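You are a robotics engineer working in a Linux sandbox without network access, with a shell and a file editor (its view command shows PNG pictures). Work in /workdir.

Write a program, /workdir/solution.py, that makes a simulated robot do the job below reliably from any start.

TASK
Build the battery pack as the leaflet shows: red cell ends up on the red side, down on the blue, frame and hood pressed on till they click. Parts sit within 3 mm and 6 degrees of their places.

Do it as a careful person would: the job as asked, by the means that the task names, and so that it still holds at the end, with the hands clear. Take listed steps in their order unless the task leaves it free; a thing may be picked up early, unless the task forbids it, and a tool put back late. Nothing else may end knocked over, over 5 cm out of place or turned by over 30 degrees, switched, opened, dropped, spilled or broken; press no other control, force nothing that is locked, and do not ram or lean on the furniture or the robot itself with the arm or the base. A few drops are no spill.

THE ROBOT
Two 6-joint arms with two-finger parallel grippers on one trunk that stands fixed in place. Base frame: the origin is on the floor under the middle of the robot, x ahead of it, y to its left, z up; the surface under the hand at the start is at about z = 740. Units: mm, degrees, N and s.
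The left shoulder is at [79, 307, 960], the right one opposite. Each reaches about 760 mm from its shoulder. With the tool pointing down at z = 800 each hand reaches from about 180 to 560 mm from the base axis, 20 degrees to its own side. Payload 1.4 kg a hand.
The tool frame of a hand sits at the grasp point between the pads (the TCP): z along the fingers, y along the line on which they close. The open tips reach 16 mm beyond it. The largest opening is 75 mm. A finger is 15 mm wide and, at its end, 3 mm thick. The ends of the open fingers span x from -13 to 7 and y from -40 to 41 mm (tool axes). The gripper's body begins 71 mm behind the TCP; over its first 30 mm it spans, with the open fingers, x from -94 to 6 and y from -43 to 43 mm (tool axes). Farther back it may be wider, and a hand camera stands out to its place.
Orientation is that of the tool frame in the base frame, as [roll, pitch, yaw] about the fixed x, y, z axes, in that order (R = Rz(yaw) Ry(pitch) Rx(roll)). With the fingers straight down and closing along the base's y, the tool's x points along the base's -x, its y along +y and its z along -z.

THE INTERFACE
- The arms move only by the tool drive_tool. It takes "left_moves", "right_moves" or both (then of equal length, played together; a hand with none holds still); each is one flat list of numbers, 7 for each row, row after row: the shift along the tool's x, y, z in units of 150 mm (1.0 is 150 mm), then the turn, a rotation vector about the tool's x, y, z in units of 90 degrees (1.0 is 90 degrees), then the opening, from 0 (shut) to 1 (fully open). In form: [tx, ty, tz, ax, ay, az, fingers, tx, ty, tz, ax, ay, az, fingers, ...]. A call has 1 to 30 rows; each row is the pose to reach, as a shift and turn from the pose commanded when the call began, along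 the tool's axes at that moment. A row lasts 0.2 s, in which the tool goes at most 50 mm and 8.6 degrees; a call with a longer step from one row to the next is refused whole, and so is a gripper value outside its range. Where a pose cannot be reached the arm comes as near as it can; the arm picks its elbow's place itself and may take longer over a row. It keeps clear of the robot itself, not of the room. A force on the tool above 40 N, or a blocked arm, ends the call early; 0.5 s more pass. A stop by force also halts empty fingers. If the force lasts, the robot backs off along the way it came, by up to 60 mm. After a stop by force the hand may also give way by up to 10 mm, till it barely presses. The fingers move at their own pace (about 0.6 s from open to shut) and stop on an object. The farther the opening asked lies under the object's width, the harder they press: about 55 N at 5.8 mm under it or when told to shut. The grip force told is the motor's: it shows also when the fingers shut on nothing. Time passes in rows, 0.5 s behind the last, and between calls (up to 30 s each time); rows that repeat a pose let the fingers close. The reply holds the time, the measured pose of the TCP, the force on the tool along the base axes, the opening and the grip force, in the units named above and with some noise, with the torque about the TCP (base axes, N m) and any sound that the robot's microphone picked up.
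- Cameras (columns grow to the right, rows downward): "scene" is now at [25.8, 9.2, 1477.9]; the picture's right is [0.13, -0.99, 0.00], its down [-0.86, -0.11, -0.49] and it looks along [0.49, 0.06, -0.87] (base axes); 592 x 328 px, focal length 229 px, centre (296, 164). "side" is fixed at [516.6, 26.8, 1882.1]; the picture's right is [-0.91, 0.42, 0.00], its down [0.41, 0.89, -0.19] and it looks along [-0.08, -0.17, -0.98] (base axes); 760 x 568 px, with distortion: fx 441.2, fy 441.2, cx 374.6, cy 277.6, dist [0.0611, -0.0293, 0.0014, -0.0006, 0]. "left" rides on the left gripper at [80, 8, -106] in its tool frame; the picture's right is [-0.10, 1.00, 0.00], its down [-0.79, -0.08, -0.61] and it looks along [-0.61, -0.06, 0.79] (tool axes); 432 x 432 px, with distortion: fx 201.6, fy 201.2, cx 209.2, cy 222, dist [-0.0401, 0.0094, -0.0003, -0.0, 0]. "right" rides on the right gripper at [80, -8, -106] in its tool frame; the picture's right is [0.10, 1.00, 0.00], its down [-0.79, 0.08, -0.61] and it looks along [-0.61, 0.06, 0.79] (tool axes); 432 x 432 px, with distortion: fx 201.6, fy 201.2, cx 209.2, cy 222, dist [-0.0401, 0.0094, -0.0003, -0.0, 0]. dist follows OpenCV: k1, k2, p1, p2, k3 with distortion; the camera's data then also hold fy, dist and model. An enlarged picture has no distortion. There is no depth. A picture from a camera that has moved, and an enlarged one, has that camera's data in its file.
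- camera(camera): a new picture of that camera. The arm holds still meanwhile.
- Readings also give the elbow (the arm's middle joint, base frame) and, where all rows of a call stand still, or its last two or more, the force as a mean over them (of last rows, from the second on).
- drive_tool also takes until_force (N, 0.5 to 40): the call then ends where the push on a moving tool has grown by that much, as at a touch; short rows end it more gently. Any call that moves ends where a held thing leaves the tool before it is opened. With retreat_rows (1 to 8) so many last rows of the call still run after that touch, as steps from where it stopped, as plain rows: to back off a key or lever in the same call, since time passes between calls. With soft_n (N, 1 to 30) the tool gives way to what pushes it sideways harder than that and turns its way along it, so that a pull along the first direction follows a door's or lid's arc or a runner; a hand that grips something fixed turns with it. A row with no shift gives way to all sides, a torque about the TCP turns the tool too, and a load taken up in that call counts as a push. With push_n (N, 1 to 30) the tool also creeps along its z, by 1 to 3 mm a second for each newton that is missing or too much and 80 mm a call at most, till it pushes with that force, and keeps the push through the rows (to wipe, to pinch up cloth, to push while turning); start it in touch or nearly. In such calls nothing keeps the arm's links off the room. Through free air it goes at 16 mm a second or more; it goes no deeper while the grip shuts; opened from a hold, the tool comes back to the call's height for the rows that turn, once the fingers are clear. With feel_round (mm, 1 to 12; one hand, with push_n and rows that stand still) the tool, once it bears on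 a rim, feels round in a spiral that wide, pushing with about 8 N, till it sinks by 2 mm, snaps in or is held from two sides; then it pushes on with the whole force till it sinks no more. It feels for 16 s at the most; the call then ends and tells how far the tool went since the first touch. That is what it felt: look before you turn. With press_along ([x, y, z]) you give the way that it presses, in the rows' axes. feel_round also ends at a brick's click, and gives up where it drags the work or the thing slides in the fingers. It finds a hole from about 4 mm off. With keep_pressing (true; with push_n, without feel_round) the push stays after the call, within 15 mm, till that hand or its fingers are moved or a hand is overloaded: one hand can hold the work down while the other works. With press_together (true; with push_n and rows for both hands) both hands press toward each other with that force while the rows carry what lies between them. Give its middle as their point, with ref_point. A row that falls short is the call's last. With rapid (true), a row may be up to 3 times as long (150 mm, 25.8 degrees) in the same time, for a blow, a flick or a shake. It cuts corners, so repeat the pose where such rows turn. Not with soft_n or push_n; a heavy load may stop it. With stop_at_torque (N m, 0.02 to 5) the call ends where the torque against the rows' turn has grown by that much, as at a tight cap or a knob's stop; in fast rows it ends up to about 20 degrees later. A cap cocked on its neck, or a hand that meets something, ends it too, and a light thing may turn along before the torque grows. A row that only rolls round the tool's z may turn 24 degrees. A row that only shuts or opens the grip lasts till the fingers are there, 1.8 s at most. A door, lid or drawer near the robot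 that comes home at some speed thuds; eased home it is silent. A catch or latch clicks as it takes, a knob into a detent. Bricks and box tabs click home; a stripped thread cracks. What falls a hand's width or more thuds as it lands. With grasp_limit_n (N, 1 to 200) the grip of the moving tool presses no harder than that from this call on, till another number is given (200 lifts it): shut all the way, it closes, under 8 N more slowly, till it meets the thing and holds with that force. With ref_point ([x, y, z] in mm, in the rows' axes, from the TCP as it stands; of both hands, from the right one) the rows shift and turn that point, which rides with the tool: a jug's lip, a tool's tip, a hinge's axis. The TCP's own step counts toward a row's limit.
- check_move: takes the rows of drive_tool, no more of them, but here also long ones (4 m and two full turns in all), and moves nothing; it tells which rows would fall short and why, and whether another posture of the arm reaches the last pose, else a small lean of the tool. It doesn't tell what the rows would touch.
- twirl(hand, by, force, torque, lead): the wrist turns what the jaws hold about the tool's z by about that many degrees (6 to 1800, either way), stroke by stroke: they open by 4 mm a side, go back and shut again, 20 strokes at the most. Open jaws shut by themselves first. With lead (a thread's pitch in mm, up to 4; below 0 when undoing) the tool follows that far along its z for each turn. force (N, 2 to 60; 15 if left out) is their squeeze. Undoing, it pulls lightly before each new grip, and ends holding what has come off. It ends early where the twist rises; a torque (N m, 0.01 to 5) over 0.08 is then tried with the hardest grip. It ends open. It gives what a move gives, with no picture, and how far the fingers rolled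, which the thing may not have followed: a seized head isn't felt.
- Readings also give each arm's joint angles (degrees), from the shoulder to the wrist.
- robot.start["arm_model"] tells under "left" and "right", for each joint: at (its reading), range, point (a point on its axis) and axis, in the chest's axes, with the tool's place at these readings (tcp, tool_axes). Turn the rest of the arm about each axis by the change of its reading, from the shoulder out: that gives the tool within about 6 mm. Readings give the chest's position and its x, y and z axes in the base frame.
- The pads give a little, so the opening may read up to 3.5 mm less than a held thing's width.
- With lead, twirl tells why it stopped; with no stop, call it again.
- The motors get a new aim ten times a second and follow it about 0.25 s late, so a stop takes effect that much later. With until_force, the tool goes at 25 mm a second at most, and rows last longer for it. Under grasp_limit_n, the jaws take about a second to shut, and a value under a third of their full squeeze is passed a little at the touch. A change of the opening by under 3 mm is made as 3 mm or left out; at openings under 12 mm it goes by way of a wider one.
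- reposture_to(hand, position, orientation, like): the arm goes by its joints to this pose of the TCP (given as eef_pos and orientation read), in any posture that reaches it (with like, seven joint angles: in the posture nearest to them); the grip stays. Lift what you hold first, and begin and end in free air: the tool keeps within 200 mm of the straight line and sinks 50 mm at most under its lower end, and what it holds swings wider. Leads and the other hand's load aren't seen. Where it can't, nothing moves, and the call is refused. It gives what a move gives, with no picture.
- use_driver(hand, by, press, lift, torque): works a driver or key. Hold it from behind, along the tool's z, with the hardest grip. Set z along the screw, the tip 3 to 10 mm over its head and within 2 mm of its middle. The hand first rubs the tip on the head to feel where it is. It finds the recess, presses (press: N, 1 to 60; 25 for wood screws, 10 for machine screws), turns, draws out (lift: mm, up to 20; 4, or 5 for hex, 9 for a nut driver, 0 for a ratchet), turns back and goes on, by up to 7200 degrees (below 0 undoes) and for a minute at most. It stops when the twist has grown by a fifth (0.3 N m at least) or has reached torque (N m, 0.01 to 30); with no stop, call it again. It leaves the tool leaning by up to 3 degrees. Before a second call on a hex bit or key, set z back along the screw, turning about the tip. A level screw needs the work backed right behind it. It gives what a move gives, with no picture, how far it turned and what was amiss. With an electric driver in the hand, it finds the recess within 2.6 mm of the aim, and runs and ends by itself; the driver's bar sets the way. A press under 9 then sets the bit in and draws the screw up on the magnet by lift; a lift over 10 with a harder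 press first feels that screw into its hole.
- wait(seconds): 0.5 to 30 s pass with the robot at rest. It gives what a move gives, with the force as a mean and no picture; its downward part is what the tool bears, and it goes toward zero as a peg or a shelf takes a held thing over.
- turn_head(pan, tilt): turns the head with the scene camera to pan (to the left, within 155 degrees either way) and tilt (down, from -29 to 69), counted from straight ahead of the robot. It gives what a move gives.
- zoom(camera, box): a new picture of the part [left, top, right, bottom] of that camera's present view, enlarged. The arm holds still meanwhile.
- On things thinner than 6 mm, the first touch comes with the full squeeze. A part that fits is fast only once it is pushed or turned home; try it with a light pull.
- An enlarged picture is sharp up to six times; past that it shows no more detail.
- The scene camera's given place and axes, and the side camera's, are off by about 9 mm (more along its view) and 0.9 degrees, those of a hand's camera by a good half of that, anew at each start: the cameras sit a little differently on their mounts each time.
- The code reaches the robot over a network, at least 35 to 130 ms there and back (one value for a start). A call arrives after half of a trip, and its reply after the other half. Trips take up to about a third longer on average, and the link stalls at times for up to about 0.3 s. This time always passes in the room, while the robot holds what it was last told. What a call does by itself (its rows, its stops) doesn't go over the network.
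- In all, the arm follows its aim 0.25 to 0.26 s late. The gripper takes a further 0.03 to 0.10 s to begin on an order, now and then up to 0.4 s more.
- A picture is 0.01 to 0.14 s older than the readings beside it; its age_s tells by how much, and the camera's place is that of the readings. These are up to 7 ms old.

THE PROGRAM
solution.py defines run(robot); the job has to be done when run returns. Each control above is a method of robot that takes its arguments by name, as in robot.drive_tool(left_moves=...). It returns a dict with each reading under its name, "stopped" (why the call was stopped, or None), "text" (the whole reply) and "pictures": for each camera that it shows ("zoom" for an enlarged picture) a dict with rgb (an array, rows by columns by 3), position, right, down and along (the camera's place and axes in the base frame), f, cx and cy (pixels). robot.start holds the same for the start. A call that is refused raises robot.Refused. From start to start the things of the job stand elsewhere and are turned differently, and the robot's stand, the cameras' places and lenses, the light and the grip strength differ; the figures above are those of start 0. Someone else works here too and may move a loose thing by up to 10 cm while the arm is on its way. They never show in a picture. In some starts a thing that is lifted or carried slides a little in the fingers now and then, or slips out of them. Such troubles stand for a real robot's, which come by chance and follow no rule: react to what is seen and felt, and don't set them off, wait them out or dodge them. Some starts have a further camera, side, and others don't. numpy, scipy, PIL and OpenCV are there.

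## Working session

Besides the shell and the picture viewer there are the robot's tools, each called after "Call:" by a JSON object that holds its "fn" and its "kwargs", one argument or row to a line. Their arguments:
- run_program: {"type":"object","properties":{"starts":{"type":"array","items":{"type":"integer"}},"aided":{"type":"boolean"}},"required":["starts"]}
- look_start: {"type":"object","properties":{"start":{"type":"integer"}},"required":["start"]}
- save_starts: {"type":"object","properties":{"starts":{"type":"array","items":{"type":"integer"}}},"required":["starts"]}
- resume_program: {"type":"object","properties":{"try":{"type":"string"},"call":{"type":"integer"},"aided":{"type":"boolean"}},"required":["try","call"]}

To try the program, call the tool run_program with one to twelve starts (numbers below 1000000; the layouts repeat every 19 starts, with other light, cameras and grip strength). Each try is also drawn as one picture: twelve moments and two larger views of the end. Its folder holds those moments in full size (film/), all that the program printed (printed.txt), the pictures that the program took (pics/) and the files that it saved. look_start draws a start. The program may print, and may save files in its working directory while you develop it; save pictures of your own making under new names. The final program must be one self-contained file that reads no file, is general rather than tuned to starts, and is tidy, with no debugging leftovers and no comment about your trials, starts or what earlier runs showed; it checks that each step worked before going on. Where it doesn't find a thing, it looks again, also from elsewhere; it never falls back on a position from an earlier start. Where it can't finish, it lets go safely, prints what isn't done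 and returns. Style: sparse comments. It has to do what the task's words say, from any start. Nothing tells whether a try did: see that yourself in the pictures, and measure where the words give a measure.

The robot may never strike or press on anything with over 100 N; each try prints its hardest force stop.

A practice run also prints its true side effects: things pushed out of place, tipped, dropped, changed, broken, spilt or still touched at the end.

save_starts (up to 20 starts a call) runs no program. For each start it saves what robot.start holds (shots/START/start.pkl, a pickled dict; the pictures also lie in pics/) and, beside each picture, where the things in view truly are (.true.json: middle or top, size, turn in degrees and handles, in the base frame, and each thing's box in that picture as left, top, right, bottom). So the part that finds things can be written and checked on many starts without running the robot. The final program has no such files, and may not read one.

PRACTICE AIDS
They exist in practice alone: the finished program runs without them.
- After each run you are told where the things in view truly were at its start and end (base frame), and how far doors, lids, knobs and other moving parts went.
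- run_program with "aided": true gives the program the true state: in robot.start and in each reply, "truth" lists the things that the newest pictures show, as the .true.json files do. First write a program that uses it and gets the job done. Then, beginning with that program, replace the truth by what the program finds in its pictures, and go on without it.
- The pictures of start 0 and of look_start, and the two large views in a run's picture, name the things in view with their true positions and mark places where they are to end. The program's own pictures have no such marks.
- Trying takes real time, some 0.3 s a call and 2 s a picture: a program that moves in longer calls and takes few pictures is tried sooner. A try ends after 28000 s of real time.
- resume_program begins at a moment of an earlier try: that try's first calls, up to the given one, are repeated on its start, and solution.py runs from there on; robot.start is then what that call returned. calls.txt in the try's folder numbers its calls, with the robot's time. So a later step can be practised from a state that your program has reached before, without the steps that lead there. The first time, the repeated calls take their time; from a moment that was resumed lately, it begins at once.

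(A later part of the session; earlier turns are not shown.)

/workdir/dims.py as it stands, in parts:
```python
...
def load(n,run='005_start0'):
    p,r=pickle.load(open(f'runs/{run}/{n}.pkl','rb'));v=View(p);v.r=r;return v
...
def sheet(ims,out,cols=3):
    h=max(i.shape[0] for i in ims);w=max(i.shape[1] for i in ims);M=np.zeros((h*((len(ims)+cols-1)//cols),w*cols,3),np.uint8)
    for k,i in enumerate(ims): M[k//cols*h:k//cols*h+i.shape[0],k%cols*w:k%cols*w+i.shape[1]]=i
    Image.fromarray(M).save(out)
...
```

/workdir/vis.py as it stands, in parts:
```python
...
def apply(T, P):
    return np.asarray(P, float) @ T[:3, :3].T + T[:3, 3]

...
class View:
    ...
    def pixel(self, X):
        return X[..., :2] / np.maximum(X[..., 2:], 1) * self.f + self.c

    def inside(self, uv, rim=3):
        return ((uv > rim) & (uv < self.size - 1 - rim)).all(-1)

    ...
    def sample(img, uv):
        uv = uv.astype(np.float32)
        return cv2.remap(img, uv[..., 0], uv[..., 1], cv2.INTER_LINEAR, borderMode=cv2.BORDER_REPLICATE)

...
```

Call:
{"fn": "run_program", "kwargs": {
  "starts": [19,20,21,22,23,24,25,26,27,28,29,30]
}}

```text
start 19: the program ran to its end; ended at 7 s after 14 calls; force stops 0; side effects: none; picture: runs/006_start19/film.png
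truly, at the start (base frame, mm): green pack cell middle [613.0, 86.0, 775.0], turned -39.0 degrees; green pack cell middle [519.0, 355.0, 775.0], turned -179.0 degrees; green pack cell middle [417.0, -35.0, 775.0], turned 68.0 degrees; green pack cell middle [500.0, 143.0, 779.0], turned -95.0 degrees; green pack cell middle [454.0, 197.0, 779.0], turned -95.0 degrees; green pack cell middle [508.0, 242.0, 779.0], turned -95.0 degrees; red bus bar middle [463.0, -233.0, 754.0], turned -24.0 degrees; blue bus bar middle [423.0, -150.0, 754.0], turned -162.0 degrees; green circuit board middle [425.0, -397.0, 749.0], turned 97.0 degrees; white spacer frame middle [318.0, 59.0, 749.0], turned -158.0 degrees; clear pack hood middle [553.0, -473.0, 773.0], turned 1.0 degrees; thing middle [521.0, 565.0, 778.0], turned -90.0 degrees; yellow cell holder middle [479.0, 195.0, 751.0], turned -95.0 degrees; pack base middle [580.0, -40.0, 781.0], turned -90.0 degrees; thing middle [627.0, 565.0, 778.0], turned -90.0 degrees
truly, at the end (base frame, mm): green pack cell middle [613.0, 86.0, 775.0], turned -39.0 degrees; green pack cell middle [519.0, 355.0, 775.0], turned -179.0 degrees; green pack cell middle [417.0, -35.0, 775.0], turned 68.0 degrees; green pack cell middle [500.0, 143.0, 779.0], turned -95.0 degrees; green pack cell middle [454.0, 197.0, 779.0], turned -95.0 degrees; green pack cell middle [508.0, 242.0, 779.0], turned -95.0 degrees; red bus bar middle [463.0, -233.0, 754.0], turned -24.0 degrees; blue bus bar middle [423.0, -150.0, 754.0], turned -162.0 degrees; green circuit board middle [425.0, -397.0, 749.0], turned 97.0 degrees; white spacer frame middle [318.0, 59.0, 749.0], turned -158.0 degrees; clear pack hood middle [553.0, -473.0, 773.0], turned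 1.0 degrees

start 20: the program ran to its end; ended at 6 s after 14 calls; force stops 0; side effects: none; picture: runs/006_start20/film.png
truly, at the start (base frame, mm): green pack cell middle [473.0, 95.0, 775.0], turned -139.0 degrees; green pack cell middle [627.0, 187.0, 775.0], turned -171.0 degrees; green pack cell middle [333.0, -35.0, 775.0], turned 83.0 degrees; green pack cell middle [441.0, 266.0, 779.0], turned -70.0 degrees; green pack cell middle [377.0, 296.0, 779.0], turned -70.0 degrees; green pack cell middle [407.0, 360.0, 779.0], turned -70.0 degrees; red bus bar middle [471.0, -81.0, 754.0], turned -29.0 degrees; blue bus bar middle [641.0, -379.0, 754.0], turned 163.0 degrees; green circuit board middle [579.0, -251.0, 749.0], turned -173.0 degrees; white spacer frame middle [264.0, -144.0, 749.0], turned 89.0 degrees; clear pack hood middle [449.0, -201.0, 773.0], turned 154.0 degrees; yellow cell holder middle [401.0, 304.0, 751.0], turned -70.0 degrees; thing middle [519.0, -595.0, 779.0], turned -90.0 degrees; thing middle [521.0, 615.0, 778.0], turned -90.0 degrees; thing middle [627.0, -595.0, 779.0], turned -90.0 degrees; thing middle [627.0, 615.0, 778.0], turned -90.0 degrees
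truly, at the end (base frame, mm): green pack cell middle [473.0, 95.0, 775.0], turned -139.0 degrees; green pack cell middle [627.0, 187.0, 775.0], turned -171.0 degrees; green pack cell middle [333.0, -35.0, 775.0], turned 83.0 degrees; green pack cell middle [441.0, 266.0, 779.0], turned -70.0 degrees; green pack cell middle [377.0, 296.0, 779.0], turned -70.0 degrees; green pack cell middle [407.0, 360.0, 779.0], turned -70.0 degrees; red bus bar middle [471.0, -81.0, 754.0], turned -29.0 degrees; blue bus bar middle [641.0, -379.0, 754.0], turned 163.0 degrees; green circuit board middle [579.0, -251.0, 749.0], turned -173.0 degrees; white spacer frame middle [264.0, -144.0, 749.0], turned 89.0 degrees; clear pack hood middle [449.0, -201.0, 773.0], turned 154.0 degrees

start 21: the program ran to its end; ended at 6 s after 12 calls; force stops 0; side effects: none; picture: runs/006_start21/film.png
truly, at the start (base frame, mm): green pack cell middle [457.0, 298.0, 775.0], turned -2.0 degrees; green pack cell middle [441.0, 24.0, 775.0], turned 162.0 degrees; green pack cell middle [647.0, 108.0, 775.0], turned -110.0 degrees; green pack cell middle [485.0, 140.0, 779.0], turned -90.0 degrees; green pack cell middle [435.0, 190.0, 779.0], turned -90.0 degrees; green pack cell middle [485.0, 240.0, 779.0], turned -90.0 degrees; red bus bar middle [444.0, -323.0, 754.0], turned -161.0 degrees; blue bus bar middle [453.0, -153.0, 754.0], turned 105.0 degrees; green circuit board middle [355.0, -200.0, 749.0], turned 82.0 degrees; white spacer frame middle [495.0, -516.0, 749.0], turned 145.0 degrees; clear pack hood middle [224.0, -263.0, 773.0], turned 104.0 degrees; thing middle [521.0, 515.0, 778.0], turned -90.0 degrees; yellow cell holder middle [460.0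, 190.0, 751.0], turned -90.0 degrees; pack base middle [580.0, -90.0, 781.0], turned -90.0 degrees; thing middle [627.0, 515.0, 778.0], turned -90.0 degrees; thing middle [521.0, 725.0, 778.0], turned -90.0 degrees
truly, at the end (base frame, mm): green pack cell middle [457.0, 298.0, 775.0], turned -2.0 degrees; green pack cell middle [441.0, 24.0, 775.0], turned 162.0 degrees; green pack cell middle [647.0, 108.0, 775.0], turned -110.0 degrees; green pack cell middle [485.0, 140.0, 779.0], turned -90.0 degrees; green pack cell middle [435.0, 190.0, 779.0], turned -90.0 degrees; green pack cell middle [485.0, 240.0, 779.0], turned -90.0 degrees; red bus bar middle [444.0, -323.0, 754.0], turned -161.0 degrees; blue bus bar middle [453.0, -153.0, 754.0], turned 105.0 degrees; green circuit board middle [355.0, -200.0, 749.0], turned 82.0 degrees; white spacer frame middle [495.0, -516.0, 749.0], turned 145.0 degrees; clear pack hood middle [224.0, -263.0, 773.0], turned 104.0 degrees

start 22: the program ran to its end; ended at 8 s after 14 calls; force stops 0; side effects: none; picture: runs/006_start22/film.png
truly, at the start (base frame, mm): green pack cell middle [499.0, 214.0, 775.0], turned 6.0 degrees; green pack cell middle [372.0, -6.0, 775.0], turned -160.0 degrees; green pack cell middle [476.0, -236.0, 775.0], turned -111.0 degrees; green pack cell middle [592.0, 28.0, 779.0], turned -115.0 degrees; green pack cell middle [568.0, 95.0, 779.0], turned -115.0 degrees; green pack cell middle [634.0, 119.0, 779.0], turned -115.0 degrees; red bus bar middle [412.0, -177.0, 754.0], turned -172.0 degrees; blue bus bar middle [553.0, -192.0, 754.0], turned -72.0 degrees; green circuit board middle [499.0, -58.0, 749.0], turned -93.0 degrees; white spacer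 frame middle [509.0, -333.0, 749.0], turned -179.0 degrees; clear pack hood middle [475.0, -476.0, 773.0], turned 87.0 degrees; pack base middle [630.0, -140.0, 781.0], turned -90.0 degrees; thing middle [571.0, 465.0, 778.0], turned -90.0 degrees; thing middle [571.0, 675.0, 778.0], turned -90.0 degrees
truly, at the end (base frame, mm): green pack cell middle [499.0, 214.0, 775.0], turned 6.0 degrees; green pack cell middle [372.0, -6.0, 775.0], turned -160.0 degrees; green pack cell middle [476.0, -236.0, 775.0], turned -111.0 degrees; green pack cell middle [592.0, 28.0, 779.0], turned -115.0 degrees; green pack cell middle [568.0, 95.0, 779.0], turned -115.0 degrees; green pack cell middle [634.0, 119.0, 779.0], turned -115.0 degrees; red bus bar middle [412.0, -177.0, 754.0], turned -172.0 degrees; blue bus bar middle [553.0, -192.0, 754.0], turned -72.0 degrees; green circuit board middle [499.0, -58.0, 749.0], turned -93.0 degrees; white spacer frame middle [509.0, -333.0, 749.0], turned -179.0 degrees; clear pack hood middle [475.0, -476.0, 773.0], turned 87.0 degrees

start 23: the program ran to its end; ended at 7 s after 14 calls; force stops 0; side effects: none; picture: runs/006_start23/film.png
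truly, at the start (base frame, mm): green pack cell middle [529.0, 118.0, 775.0], turned -177.0 degrees; green pack cell middle [581.0, 427.0, 775.0], turned 128.0 degrees; green pack cell middle [412.0, 242.0, 775.0], turned 25.0 degrees; green pack cell middle [558.0, 258.0, 779.0], turned -98.0 degrees; green pack cell middle [515.0, 315.0, 779.0], turned -98.0 degrees; green pack cell middle [572.0, 357.0, 779.0], turned -98.0 degrees; red bus bar middle [674.0, -107.0, 754.0], turned 80.0 degrees; blue bus bar middle [335.0, -342.0, 754.0], turned 143.0 degrees; green circuit board middle [502.0, 27.0, 749.0], turned 95.0 degrees; white spacer frame middle [399.0, 108.0, 749.0], turned 55.0 degrees; clear pack hood middle [784.0, -212.0, 773.0], turned -161.0 degrees; yellow cell holder middle [540.0, 311.0, 751.0], turned -98.0 degrees; pack base middle [630.0, 60.0, 781.0], turned -90.0 degrees; thing middle [571.0, 665.0, 778.0], turned -90.0 degrees
truly, at the end (base frame, mm): green pack cell middle [529.0, 118.0, 775.0], turned -177.0 degrees; green pack cell middle [581.0, 427.0, 775.0], turned 128.0 degrees; green pack cell middle [412.0, 242.0, 775.0], turned 25.0 degrees; green pack cell middle [558.0, 258.0, 779.0], turned -98.0 degrees; green pack cell middle [515.0, 315.0, 779.0], turned -98.0 degrees; green pack cell middle [572.0, 357.0, 779.0], turned -98.0 degrees; red bus bar middle [674.0, -107.0, 754.0], turned 80.0 degrees; blue bus bar middle [335.0, -342.0, 754.0], turned 143.0 degrees; green circuit board middle [502.0, 27.0, 749.0], turned 95.0 degrees; white spacer frame middle [399.0, 108.0, 749.0], turned 55.0 degrees; clear pack hood middle [784.0, -212.0, 773.0], turned -161.0 degrees

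start 24: the program ran to its end; ended at 6 s after 14 calls; force stops 0; side effects: none; picture: runs/006_start24/film.png
truly, at the start (base frame, mm): green pack cell middle [464.0, 456.0, 775.0], turned 21.0 degrees; green pack cell middle [570.0, 77.0, 775.0], turned -17.0 degrees; green pack cell middle [488.0, 143.0, 775.0], turned 130.0 degrees; green pack cell middle [597.0, 266.0, 779.0], turned -103.0 degrees; green pack cell middle [560.0, 326.0, 779.0], turned -103.0 degrees; green pack cell middle [620.0, 363.0, 779.0], turned -103.0 degrees; red bus bar middle [656.0, -124.0, 754.0], turned 67.0 degrees; blue bus bar middle [531.0, -228.0, 754.0], turned -130.0 degrees; green circuit board middle [420.0, 47.0, 749.0], turned -117.0 degrees; white spacer frame middle [445.0, -90.0, 749.0], turned -160.0 degrees; clear pack hood middle [372.0, -341.0, 773.0], turned -20.0 degrees; thing middle [619.0, -545.0, 779.0], turned -90.0 degrees
truly, at the end (base frame, mm): green pack cell middle [464.0, 456.0, 775.0], turned 21.0 degrees; green pack cell middle [570.0, 77.0, 775.0], turned -17.0 degrees; green pack cell middle [488.0, 143.0, 775.0], turned 130.0 degrees; green pack cell middle [597.0, 266.0, 779.0], turned -103.0 degrees; green pack cell middle [560.0, 326.0, 779.0], turned -103.0 degrees; green pack cell middle [620.0, 363.0, 779.0], turned -103.0 degrees; red bus bar middle [656.0, -124.0, 754.0], turned 67.0 degrees; blue bus bar middle [531.0, -228.0, 754.0], turned -130.0 degrees; green circuit board middle [420.0, 47.0, 749.0], turned -117.0 degrees; white spacer frame middle [445.0, -90.0, 749.0], turned -160.0 degrees; clear pack hood middle [372.0, -341.0, 773.0], turned -20.0 degrees

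start 25: the program ran to its end; ended at 7 s after 12 calls; force stops 0; side effects: none; picture: runs/006_start25/film.png
truly, at the start (base frame, mm): green pack cell middle [573.0, 174.0, 775.0], turned 70.0 degrees; green pack cell middle [441.0, 166.0, 775.0], turned 174.0 degrees; green pack cell middle [390.0, 401.0, 775.0], turned -165.0 degrees; green pack cell middle [544.0, 307.0, 779.0], turned -102.0 degrees; green pack cell middle [506.0, 366.0, 779.0], turned -102.0 degrees; green pack cell middle [565.0, 404.0, 779.0], turned -102.0 degrees; red bus bar middle [464.0, 36.0, 754.0], turned -171.0 degrees; blue bus bar middle [348.0, -388.0, 754.0], turned -91.0 degrees; green circuit board middle [630.0, -274.0, 749.0], turned -55.0 degrees; white spacer frame middle [507.0, -224.0, 749.0], turned 141.0 degrees; clear pack hood middle [759.0, -329.0, 773.0], turned 21.0 degrees; thing middle [569.0, -545.0, 779.0], turned -90.0 degrees; yellow cell holder middle [530.0, 361.0, 751.0], turned -102.0 degrees; thing middle [571.0, 665.0, 778.0], turned -90.0 degrees
truly, at the end (base frame, mm): green pack cell middle [573.0, 174.0, 775.0], turned 70.0 degrees; green pack cell middle [441.0, 166.0, 775.0], turned 174.0 degrees; green pack cell middle [390.0, 401.0, 775.0], turned -165.0 degrees; green pack cell middle [544.0, 307.0, 779.0], turned -102.0 degrees; green pack cell middle [506.0, 366.0, 779.0], turned -102.0 degrees; green pack cell middle [565.0, 404.0, 779.0], turned -102.0 degrees; red bus bar middle [464.0, 36.0, 754.0], turned -171.0 degrees; blue bus bar middle [348.0, -388.0, 754.0], turned -91.0 degrees; green circuit board middle [630.0, -274.0, 749.0], turned -55.0 degrees; white spacer frame middle [507.0,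 -224.0, 749.0], turned 141.0 degrees; clear pack hood middle [759.0, -329.0, 773.0], turned 21.0 degrees

start 26: the program ran to its end; ended at 8 s after 14 calls; force stops 0; side effects: none; picture: runs/006_start26/film.png
truly, at the start (base frame, mm): green pack cell middle [486.0, 36.0, 775.0], turned 20.0 degrees; green pack cell middle [431.0, 24.0, 775.0], turned 10.0 degrees; green pack cell middle [564.0, 316.0, 775.0], turned 80.0 degrees; green pack cell middle [623.0, 168.0, 779.0], turned -58.0 degrees; green pack cell middle [554.0, 183.0, 779.0], turned -58.0 degrees; green pack cell middle [570.0, 252.0, 779.0], turned -58.0 degrees; red bus bar middle [519.0, -330.0, 754.0], turned 56.0 degrees; blue bus bar middle [433.0, -454.0, 754.0], turned 179.0 degrees; green circuit board middle [471.0, -101.0, 749.0], turned -126.0 degrees; white spacer frame middle [572.0, -203.0, 749.0], turned -5.0 degrees; clear pack hood middle [777.0, -327.0, 773.0], turned 22.0 degrees; thing middle [571.0, 565.0, 778.0], turned -90.0 degrees; pack base middle [630.0, -40.0, 781.0], turned -90.0 degrees
truly, at the end (base frame, mm): green pack cell middle [486.0, 36.0, 775.0], turned 20.0 degrees; green pack cell middle [431.0, 24.0, 775.0], turned 10.0 degrees; green pack cell middle [564.0, 316.0, 775.0], turned 80.0 degrees; green pack cell middle [623.0, 168.0, 779.0], turned -58.0 degrees; green pack cell middle [554.0, 183.0, 779.0], turned -58.0 degrees; green pack cell middle [570.0, 252.0, 779.0], turned -58.0 degrees; red bus bar middle [519.0, -330.0, 754.0], turned 56.0 degrees; blue bus bar middle [433.0, -454.0, 754.0], turned 179.0 degrees; green circuit board middle [471.0, -101.0, 749.0], turned -126.0 degrees; white spacer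 frame middle [572.0, -203.0, 749.0], turned -5.0 degrees; clear pack hood middle [777.0, -327.0, 773.0], turned 22.0 degrees

start 27: the program ran to its end; ended at 7 s after 12 calls; force stops 0; side effects: none; picture: runs/006_start27/film.png
truly, at the start (base frame, mm): green pack cell middle [706.0, 105.0, 775.0], turned 11.0 degrees; green pack cell middle [619.0, 76.0, 775.0], turned -162.0 degrees; green pack cell middle [495.0, 59.0, 775.0], turned -165.0 degrees; green pack cell middle [572.0, 216.0, 779.0], turned -68.0 degrees; green pack cell middle [507.0, 243.0, 779.0], turned -68.0 degrees; green pack cell middle [535.0, 308.0, 779.0], turned -68.0 degrees; red bus bar middle [561.0, -386.0, 754.0], turned 90.0 degrees; blue bus bar middle [473.0, -495.0, 754.0], turned -119.0 degrees; green circuit board middle [429.0, -223.0, 749.0], turned 83.0 degrees; white spacer frame middle [511.0, -97.0, 749.0], turned -17.0 degrees; clear pack hood middle [675.0, -334.0, 773.0], turned -152.0 degrees; yellow cell holder middle [530.0, 253.0, 751.0], turned -68.0 degrees; thing middle [621.0, 565.0, 778.0], turned -90.0 degrees; pack base middle [680.0, -40.0, 781.0], turned -90.0 degrees
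truly, at the end (base frame, mm): green pack cell middle [706.0, 105.0, 775.0], turned 11.0 degrees; green pack cell middle [619.0, 76.0, 775.0], turned -162.0 degrees; green pack cell middle [495.0, 59.0, 775.0], turned -165.0 degrees; green pack cell middle [572.0, 216.0, 779.0], turned -68.0 degrees; green pack cell middle [507.0, 243.0, 779.0], turned -68.0 degrees; green pack cell middle [535.0, 308.0, 779.0], turned -68.0 degrees; red bus bar middle [561.0, -386.0, 754.0], turned 90.0 degrees; blue bus bar middle [473.0, -495.0, 754.0], turned -119.0 degrees; green circuit board middle [429.0, -223.0, 749.0], turned 83.0 degrees; white spacer frame middle [511.0, -97.0, 749.0], turned -17.0 degrees; clear pack hood middle [675.0, -334.0, 773.0], turned -152.0 degrees

start 28: the program ran to its end; ended at 7 s after 14 calls; force stops 0; side effects: none; picture: runs/006_start28/film.png
truly, at the start (base frame, mm): green pack cell middle [554.0, 284.0, 775.0], turned 102.0 degrees; green pack cell middle [416.0, 232.0, 775.0], turned -115.0 degrees; green pack cell middle [469.0, 256.0, 775.0], turned 156.0 degrees; green pack cell middle [493.0, 349.0, 779.0], turned -92.0 degrees; green pack cell middle [445.0, 400.0, 779.0], turned -92.0 degrees; green pack cell middle [496.0, 449.0, 779.0], turned -92.0 degrees; red bus bar middle [321.0, -124.0, 754.0], turned -107.0 degrees; blue bus bar middle [497.0, -40.0, 754.0], turned -93.0 degrees; green circuit board middle [485.0, 139.0, 749.0], turned -84.0 degrees; white spacer frame middle [354.0, 146.0, 749.0], turned 36.0 degrees; clear pack hood middle [728.0, -62.0, 773.0], turned -97.0 degrees; thing middle [569.0, -445.0, 779.0], turned -90.0 degrees; yellow cell holder middle [470.0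, 400.0, 751.0], turned -92.0 degrees; thing middle [677.0, -445.0, 779.0], turned -90.0 degrees
truly, at the end (base frame, mm): green pack cell middle [554.0, 284.0, 775.0], turned 102.0 degrees; green pack cell middle [416.0, 232.0, 775.0], turned -115.0 degrees; green pack cell middle [469.0, 256.0, 775.0], turned 156.0 degrees; green pack cell middle [493.0, 349.0, 779.0], turned -92.0 degrees; green pack cell middle [445.0, 400.0, 779.0], turned -92.0 degrees; green pack cell middle [496.0, 449.0, 779.0], turned -92.0 degrees; red bus bar middle [321.0, -124.0, 754.0], turned -107.0 degrees; blue bus bar middle [497.0, -40.0, 754.0], turned -93.0 degrees; green circuit board middle [485.0, 139.0, 749.0], turned -84.0 degrees; white spacer frame middle [354.0, 146.0, 749.0], turned 36.0 degrees; clear pack hood middle [728.0, -62.0, 773.0], turned -97.0 degrees

start 29: the program ran to its end; ended at 6 s after 14 calls; force stops 0; side effects: none; picture: runs/006_start29/film.png
truly, at the start (base frame, mm): green pack cell middle [582.0, 251.0, 775.0], turned -121.0 degrees; green pack cell middle [750.0, 132.0, 775.0], turned -93.0 degrees; green pack cell middle [451.0, 7.0, 775.0], turned 155.0 degrees; green pack cell middle [506.0, 183.0, 779.0], turned -64.0 degrees; green pack cell middle [439.0, 206.0, 779.0], turned -64.0 degrees; green pack cell middle [462.0, 273.0, 779.0], turned -64.0 degrees; red bus bar middle [556.0, -474.0, 754.0], turned -166.0 degrees; blue bus bar middle [500.0, -395.0, 754.0], turned -14.0 degrees; green circuit board middle [559.0, -295.0, 749.0], turned -23.0 degrees; white spacer frame middle [511.0, -170.0, 749.0], turned -5.0 degrees; clear pack hood middle [710.0, -235.0, 773.0], turned -21.0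 degrees; yellow cell holder middle [462.0, 217.0, 751.0], turned -64.0 degrees; thing middle [621.0, 565.0, 778.0], turned -90.0 degrees
truly, at the end (base frame, mm): green pack cell middle [582.0, 251.0, 775.0], turned -121.0 degrees; green pack cell middle [750.0, 132.0, 775.0], turned -93.0 degrees; green pack cell middle [451.0, 7.0, 775.0], turned 155.0 degrees; green pack cell middle [506.0, 183.0, 779.0], turned -64.0 degrees; green pack cell middle [439.0, 206.0, 779.0], turned -64.0 degrees; green pack cell middle [462.0, 273.0, 779.0], turned -64.0 degrees; red bus bar middle [556.0, -474.0, 754.0], turned -166.0 degrees; blue bus bar middle [500.0, -395.0, 754.0], turned -14.0 degrees; green circuit board middle [559.0, -295.0, 749.0], turned -23.0 degrees; white spacer frame middle [511.0, -170.0, 749.0], turned -5.0 degrees; clear pack hood middle [710.0, -235.0, 773.0], turned -21.0 degrees

start 30: the program ran to its end; ended at 7 s after 12 calls; force stops 0; side effects: none; picture: runs/006_start30/film.png
truly, at the start (base frame, mm): green pack cell middle [351.0, -31.0, 775.0], turned 24.0 degrees; green pack cell middle [639.0, 47.0, 775.0], turned 121.0 degrees; green pack cell middle [562.0, 160.0, 775.0], turned -179.0 degrees; green pack cell middle [504.0, 139.0, 779.0], turned -88.0 degrees; green pack cell middle [452.0, 187.0, 779.0], turned -88.0 degrees; green pack cell middle [500.0, 239.0, 779.0], turned -88.0 degrees; red bus bar middle [779.0, -210.0, 754.0], turned -179.0 degrees; blue bus bar middle [383.0, -342.0, 754.0], turned 68.0 degrees; green circuit board middle [491.0, -60.0, 749.0], turned 131.0 degrees; white spacer frame middle [531.0, -264.0, 749.0], turned -58.0 degrees; clear pack hood middle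 [505.0, -411.0, 773.0], turned -22.0 degrees; thing middle [571.0, 515.0, 778.0], turned -90.0 degrees; yellow cell holder middle [477.0, 188.0, 751.0], turned -88.0 degrees
truly, at the end (base frame, mm): green pack cell middle [351.0, -31.0, 775.0], turned 24.0 degrees; green pack cell middle [639.0, 47.0, 775.0], turned 121.0 degrees; green pack cell middle [562.0, 160.0, 775.0], turned -179.0 degrees; green pack cell middle [504.0, 139.0, 779.0], turned -88.0 degrees; green pack cell middle [452.0, 187.0, 779.0], turned -88.0 degrees; green pack cell middle [500.0, 239.0, 779.0], turned -88.0 degrees; red bus bar middle [779.0, -210.0, 754.0], turned -179.0 degrees; blue bus bar middle [383.0, -342.0, 754.0], turned 68.0 degrees; green circuit board middle [491.0, -60.0, 749.0], turned 131.0 degrees; white spacer frame middle [531.0, -264.0, 749.0], turned -58.0 degrees; clear pack hood middle [505.0, -411.0, 773.0], turned -22.0 degrees
```

```bash
cd /workdir
cat > d4.py <<'EOF'
from dims import *
ims=[]
for s in (19,23,28,29):
    f,tiles,st=pickle.load(open(f'runs/006_start{s}/survey.pkl','rb'))
    X,Y=np.meshgrid(np.arange(900,130,-2.),np.arange(760,-680,-2.),indexing='ij');P=np.stack([X,Y,0*X+740],-1)
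    im=np.zeros(X.shape+(3,),np.uint8)
    for t in tiles:
        v=View(t);uv=v.pixel(apply(inv(v.cam),P));ok=v.inside(uv,1);im[ok]=View.sample(v.rgb,uv)[ok]
    ims.append(im)
sheet(ims,'/tmp/a.png',2)
EOF
python3 d4.py
```

```text
(no output)
```

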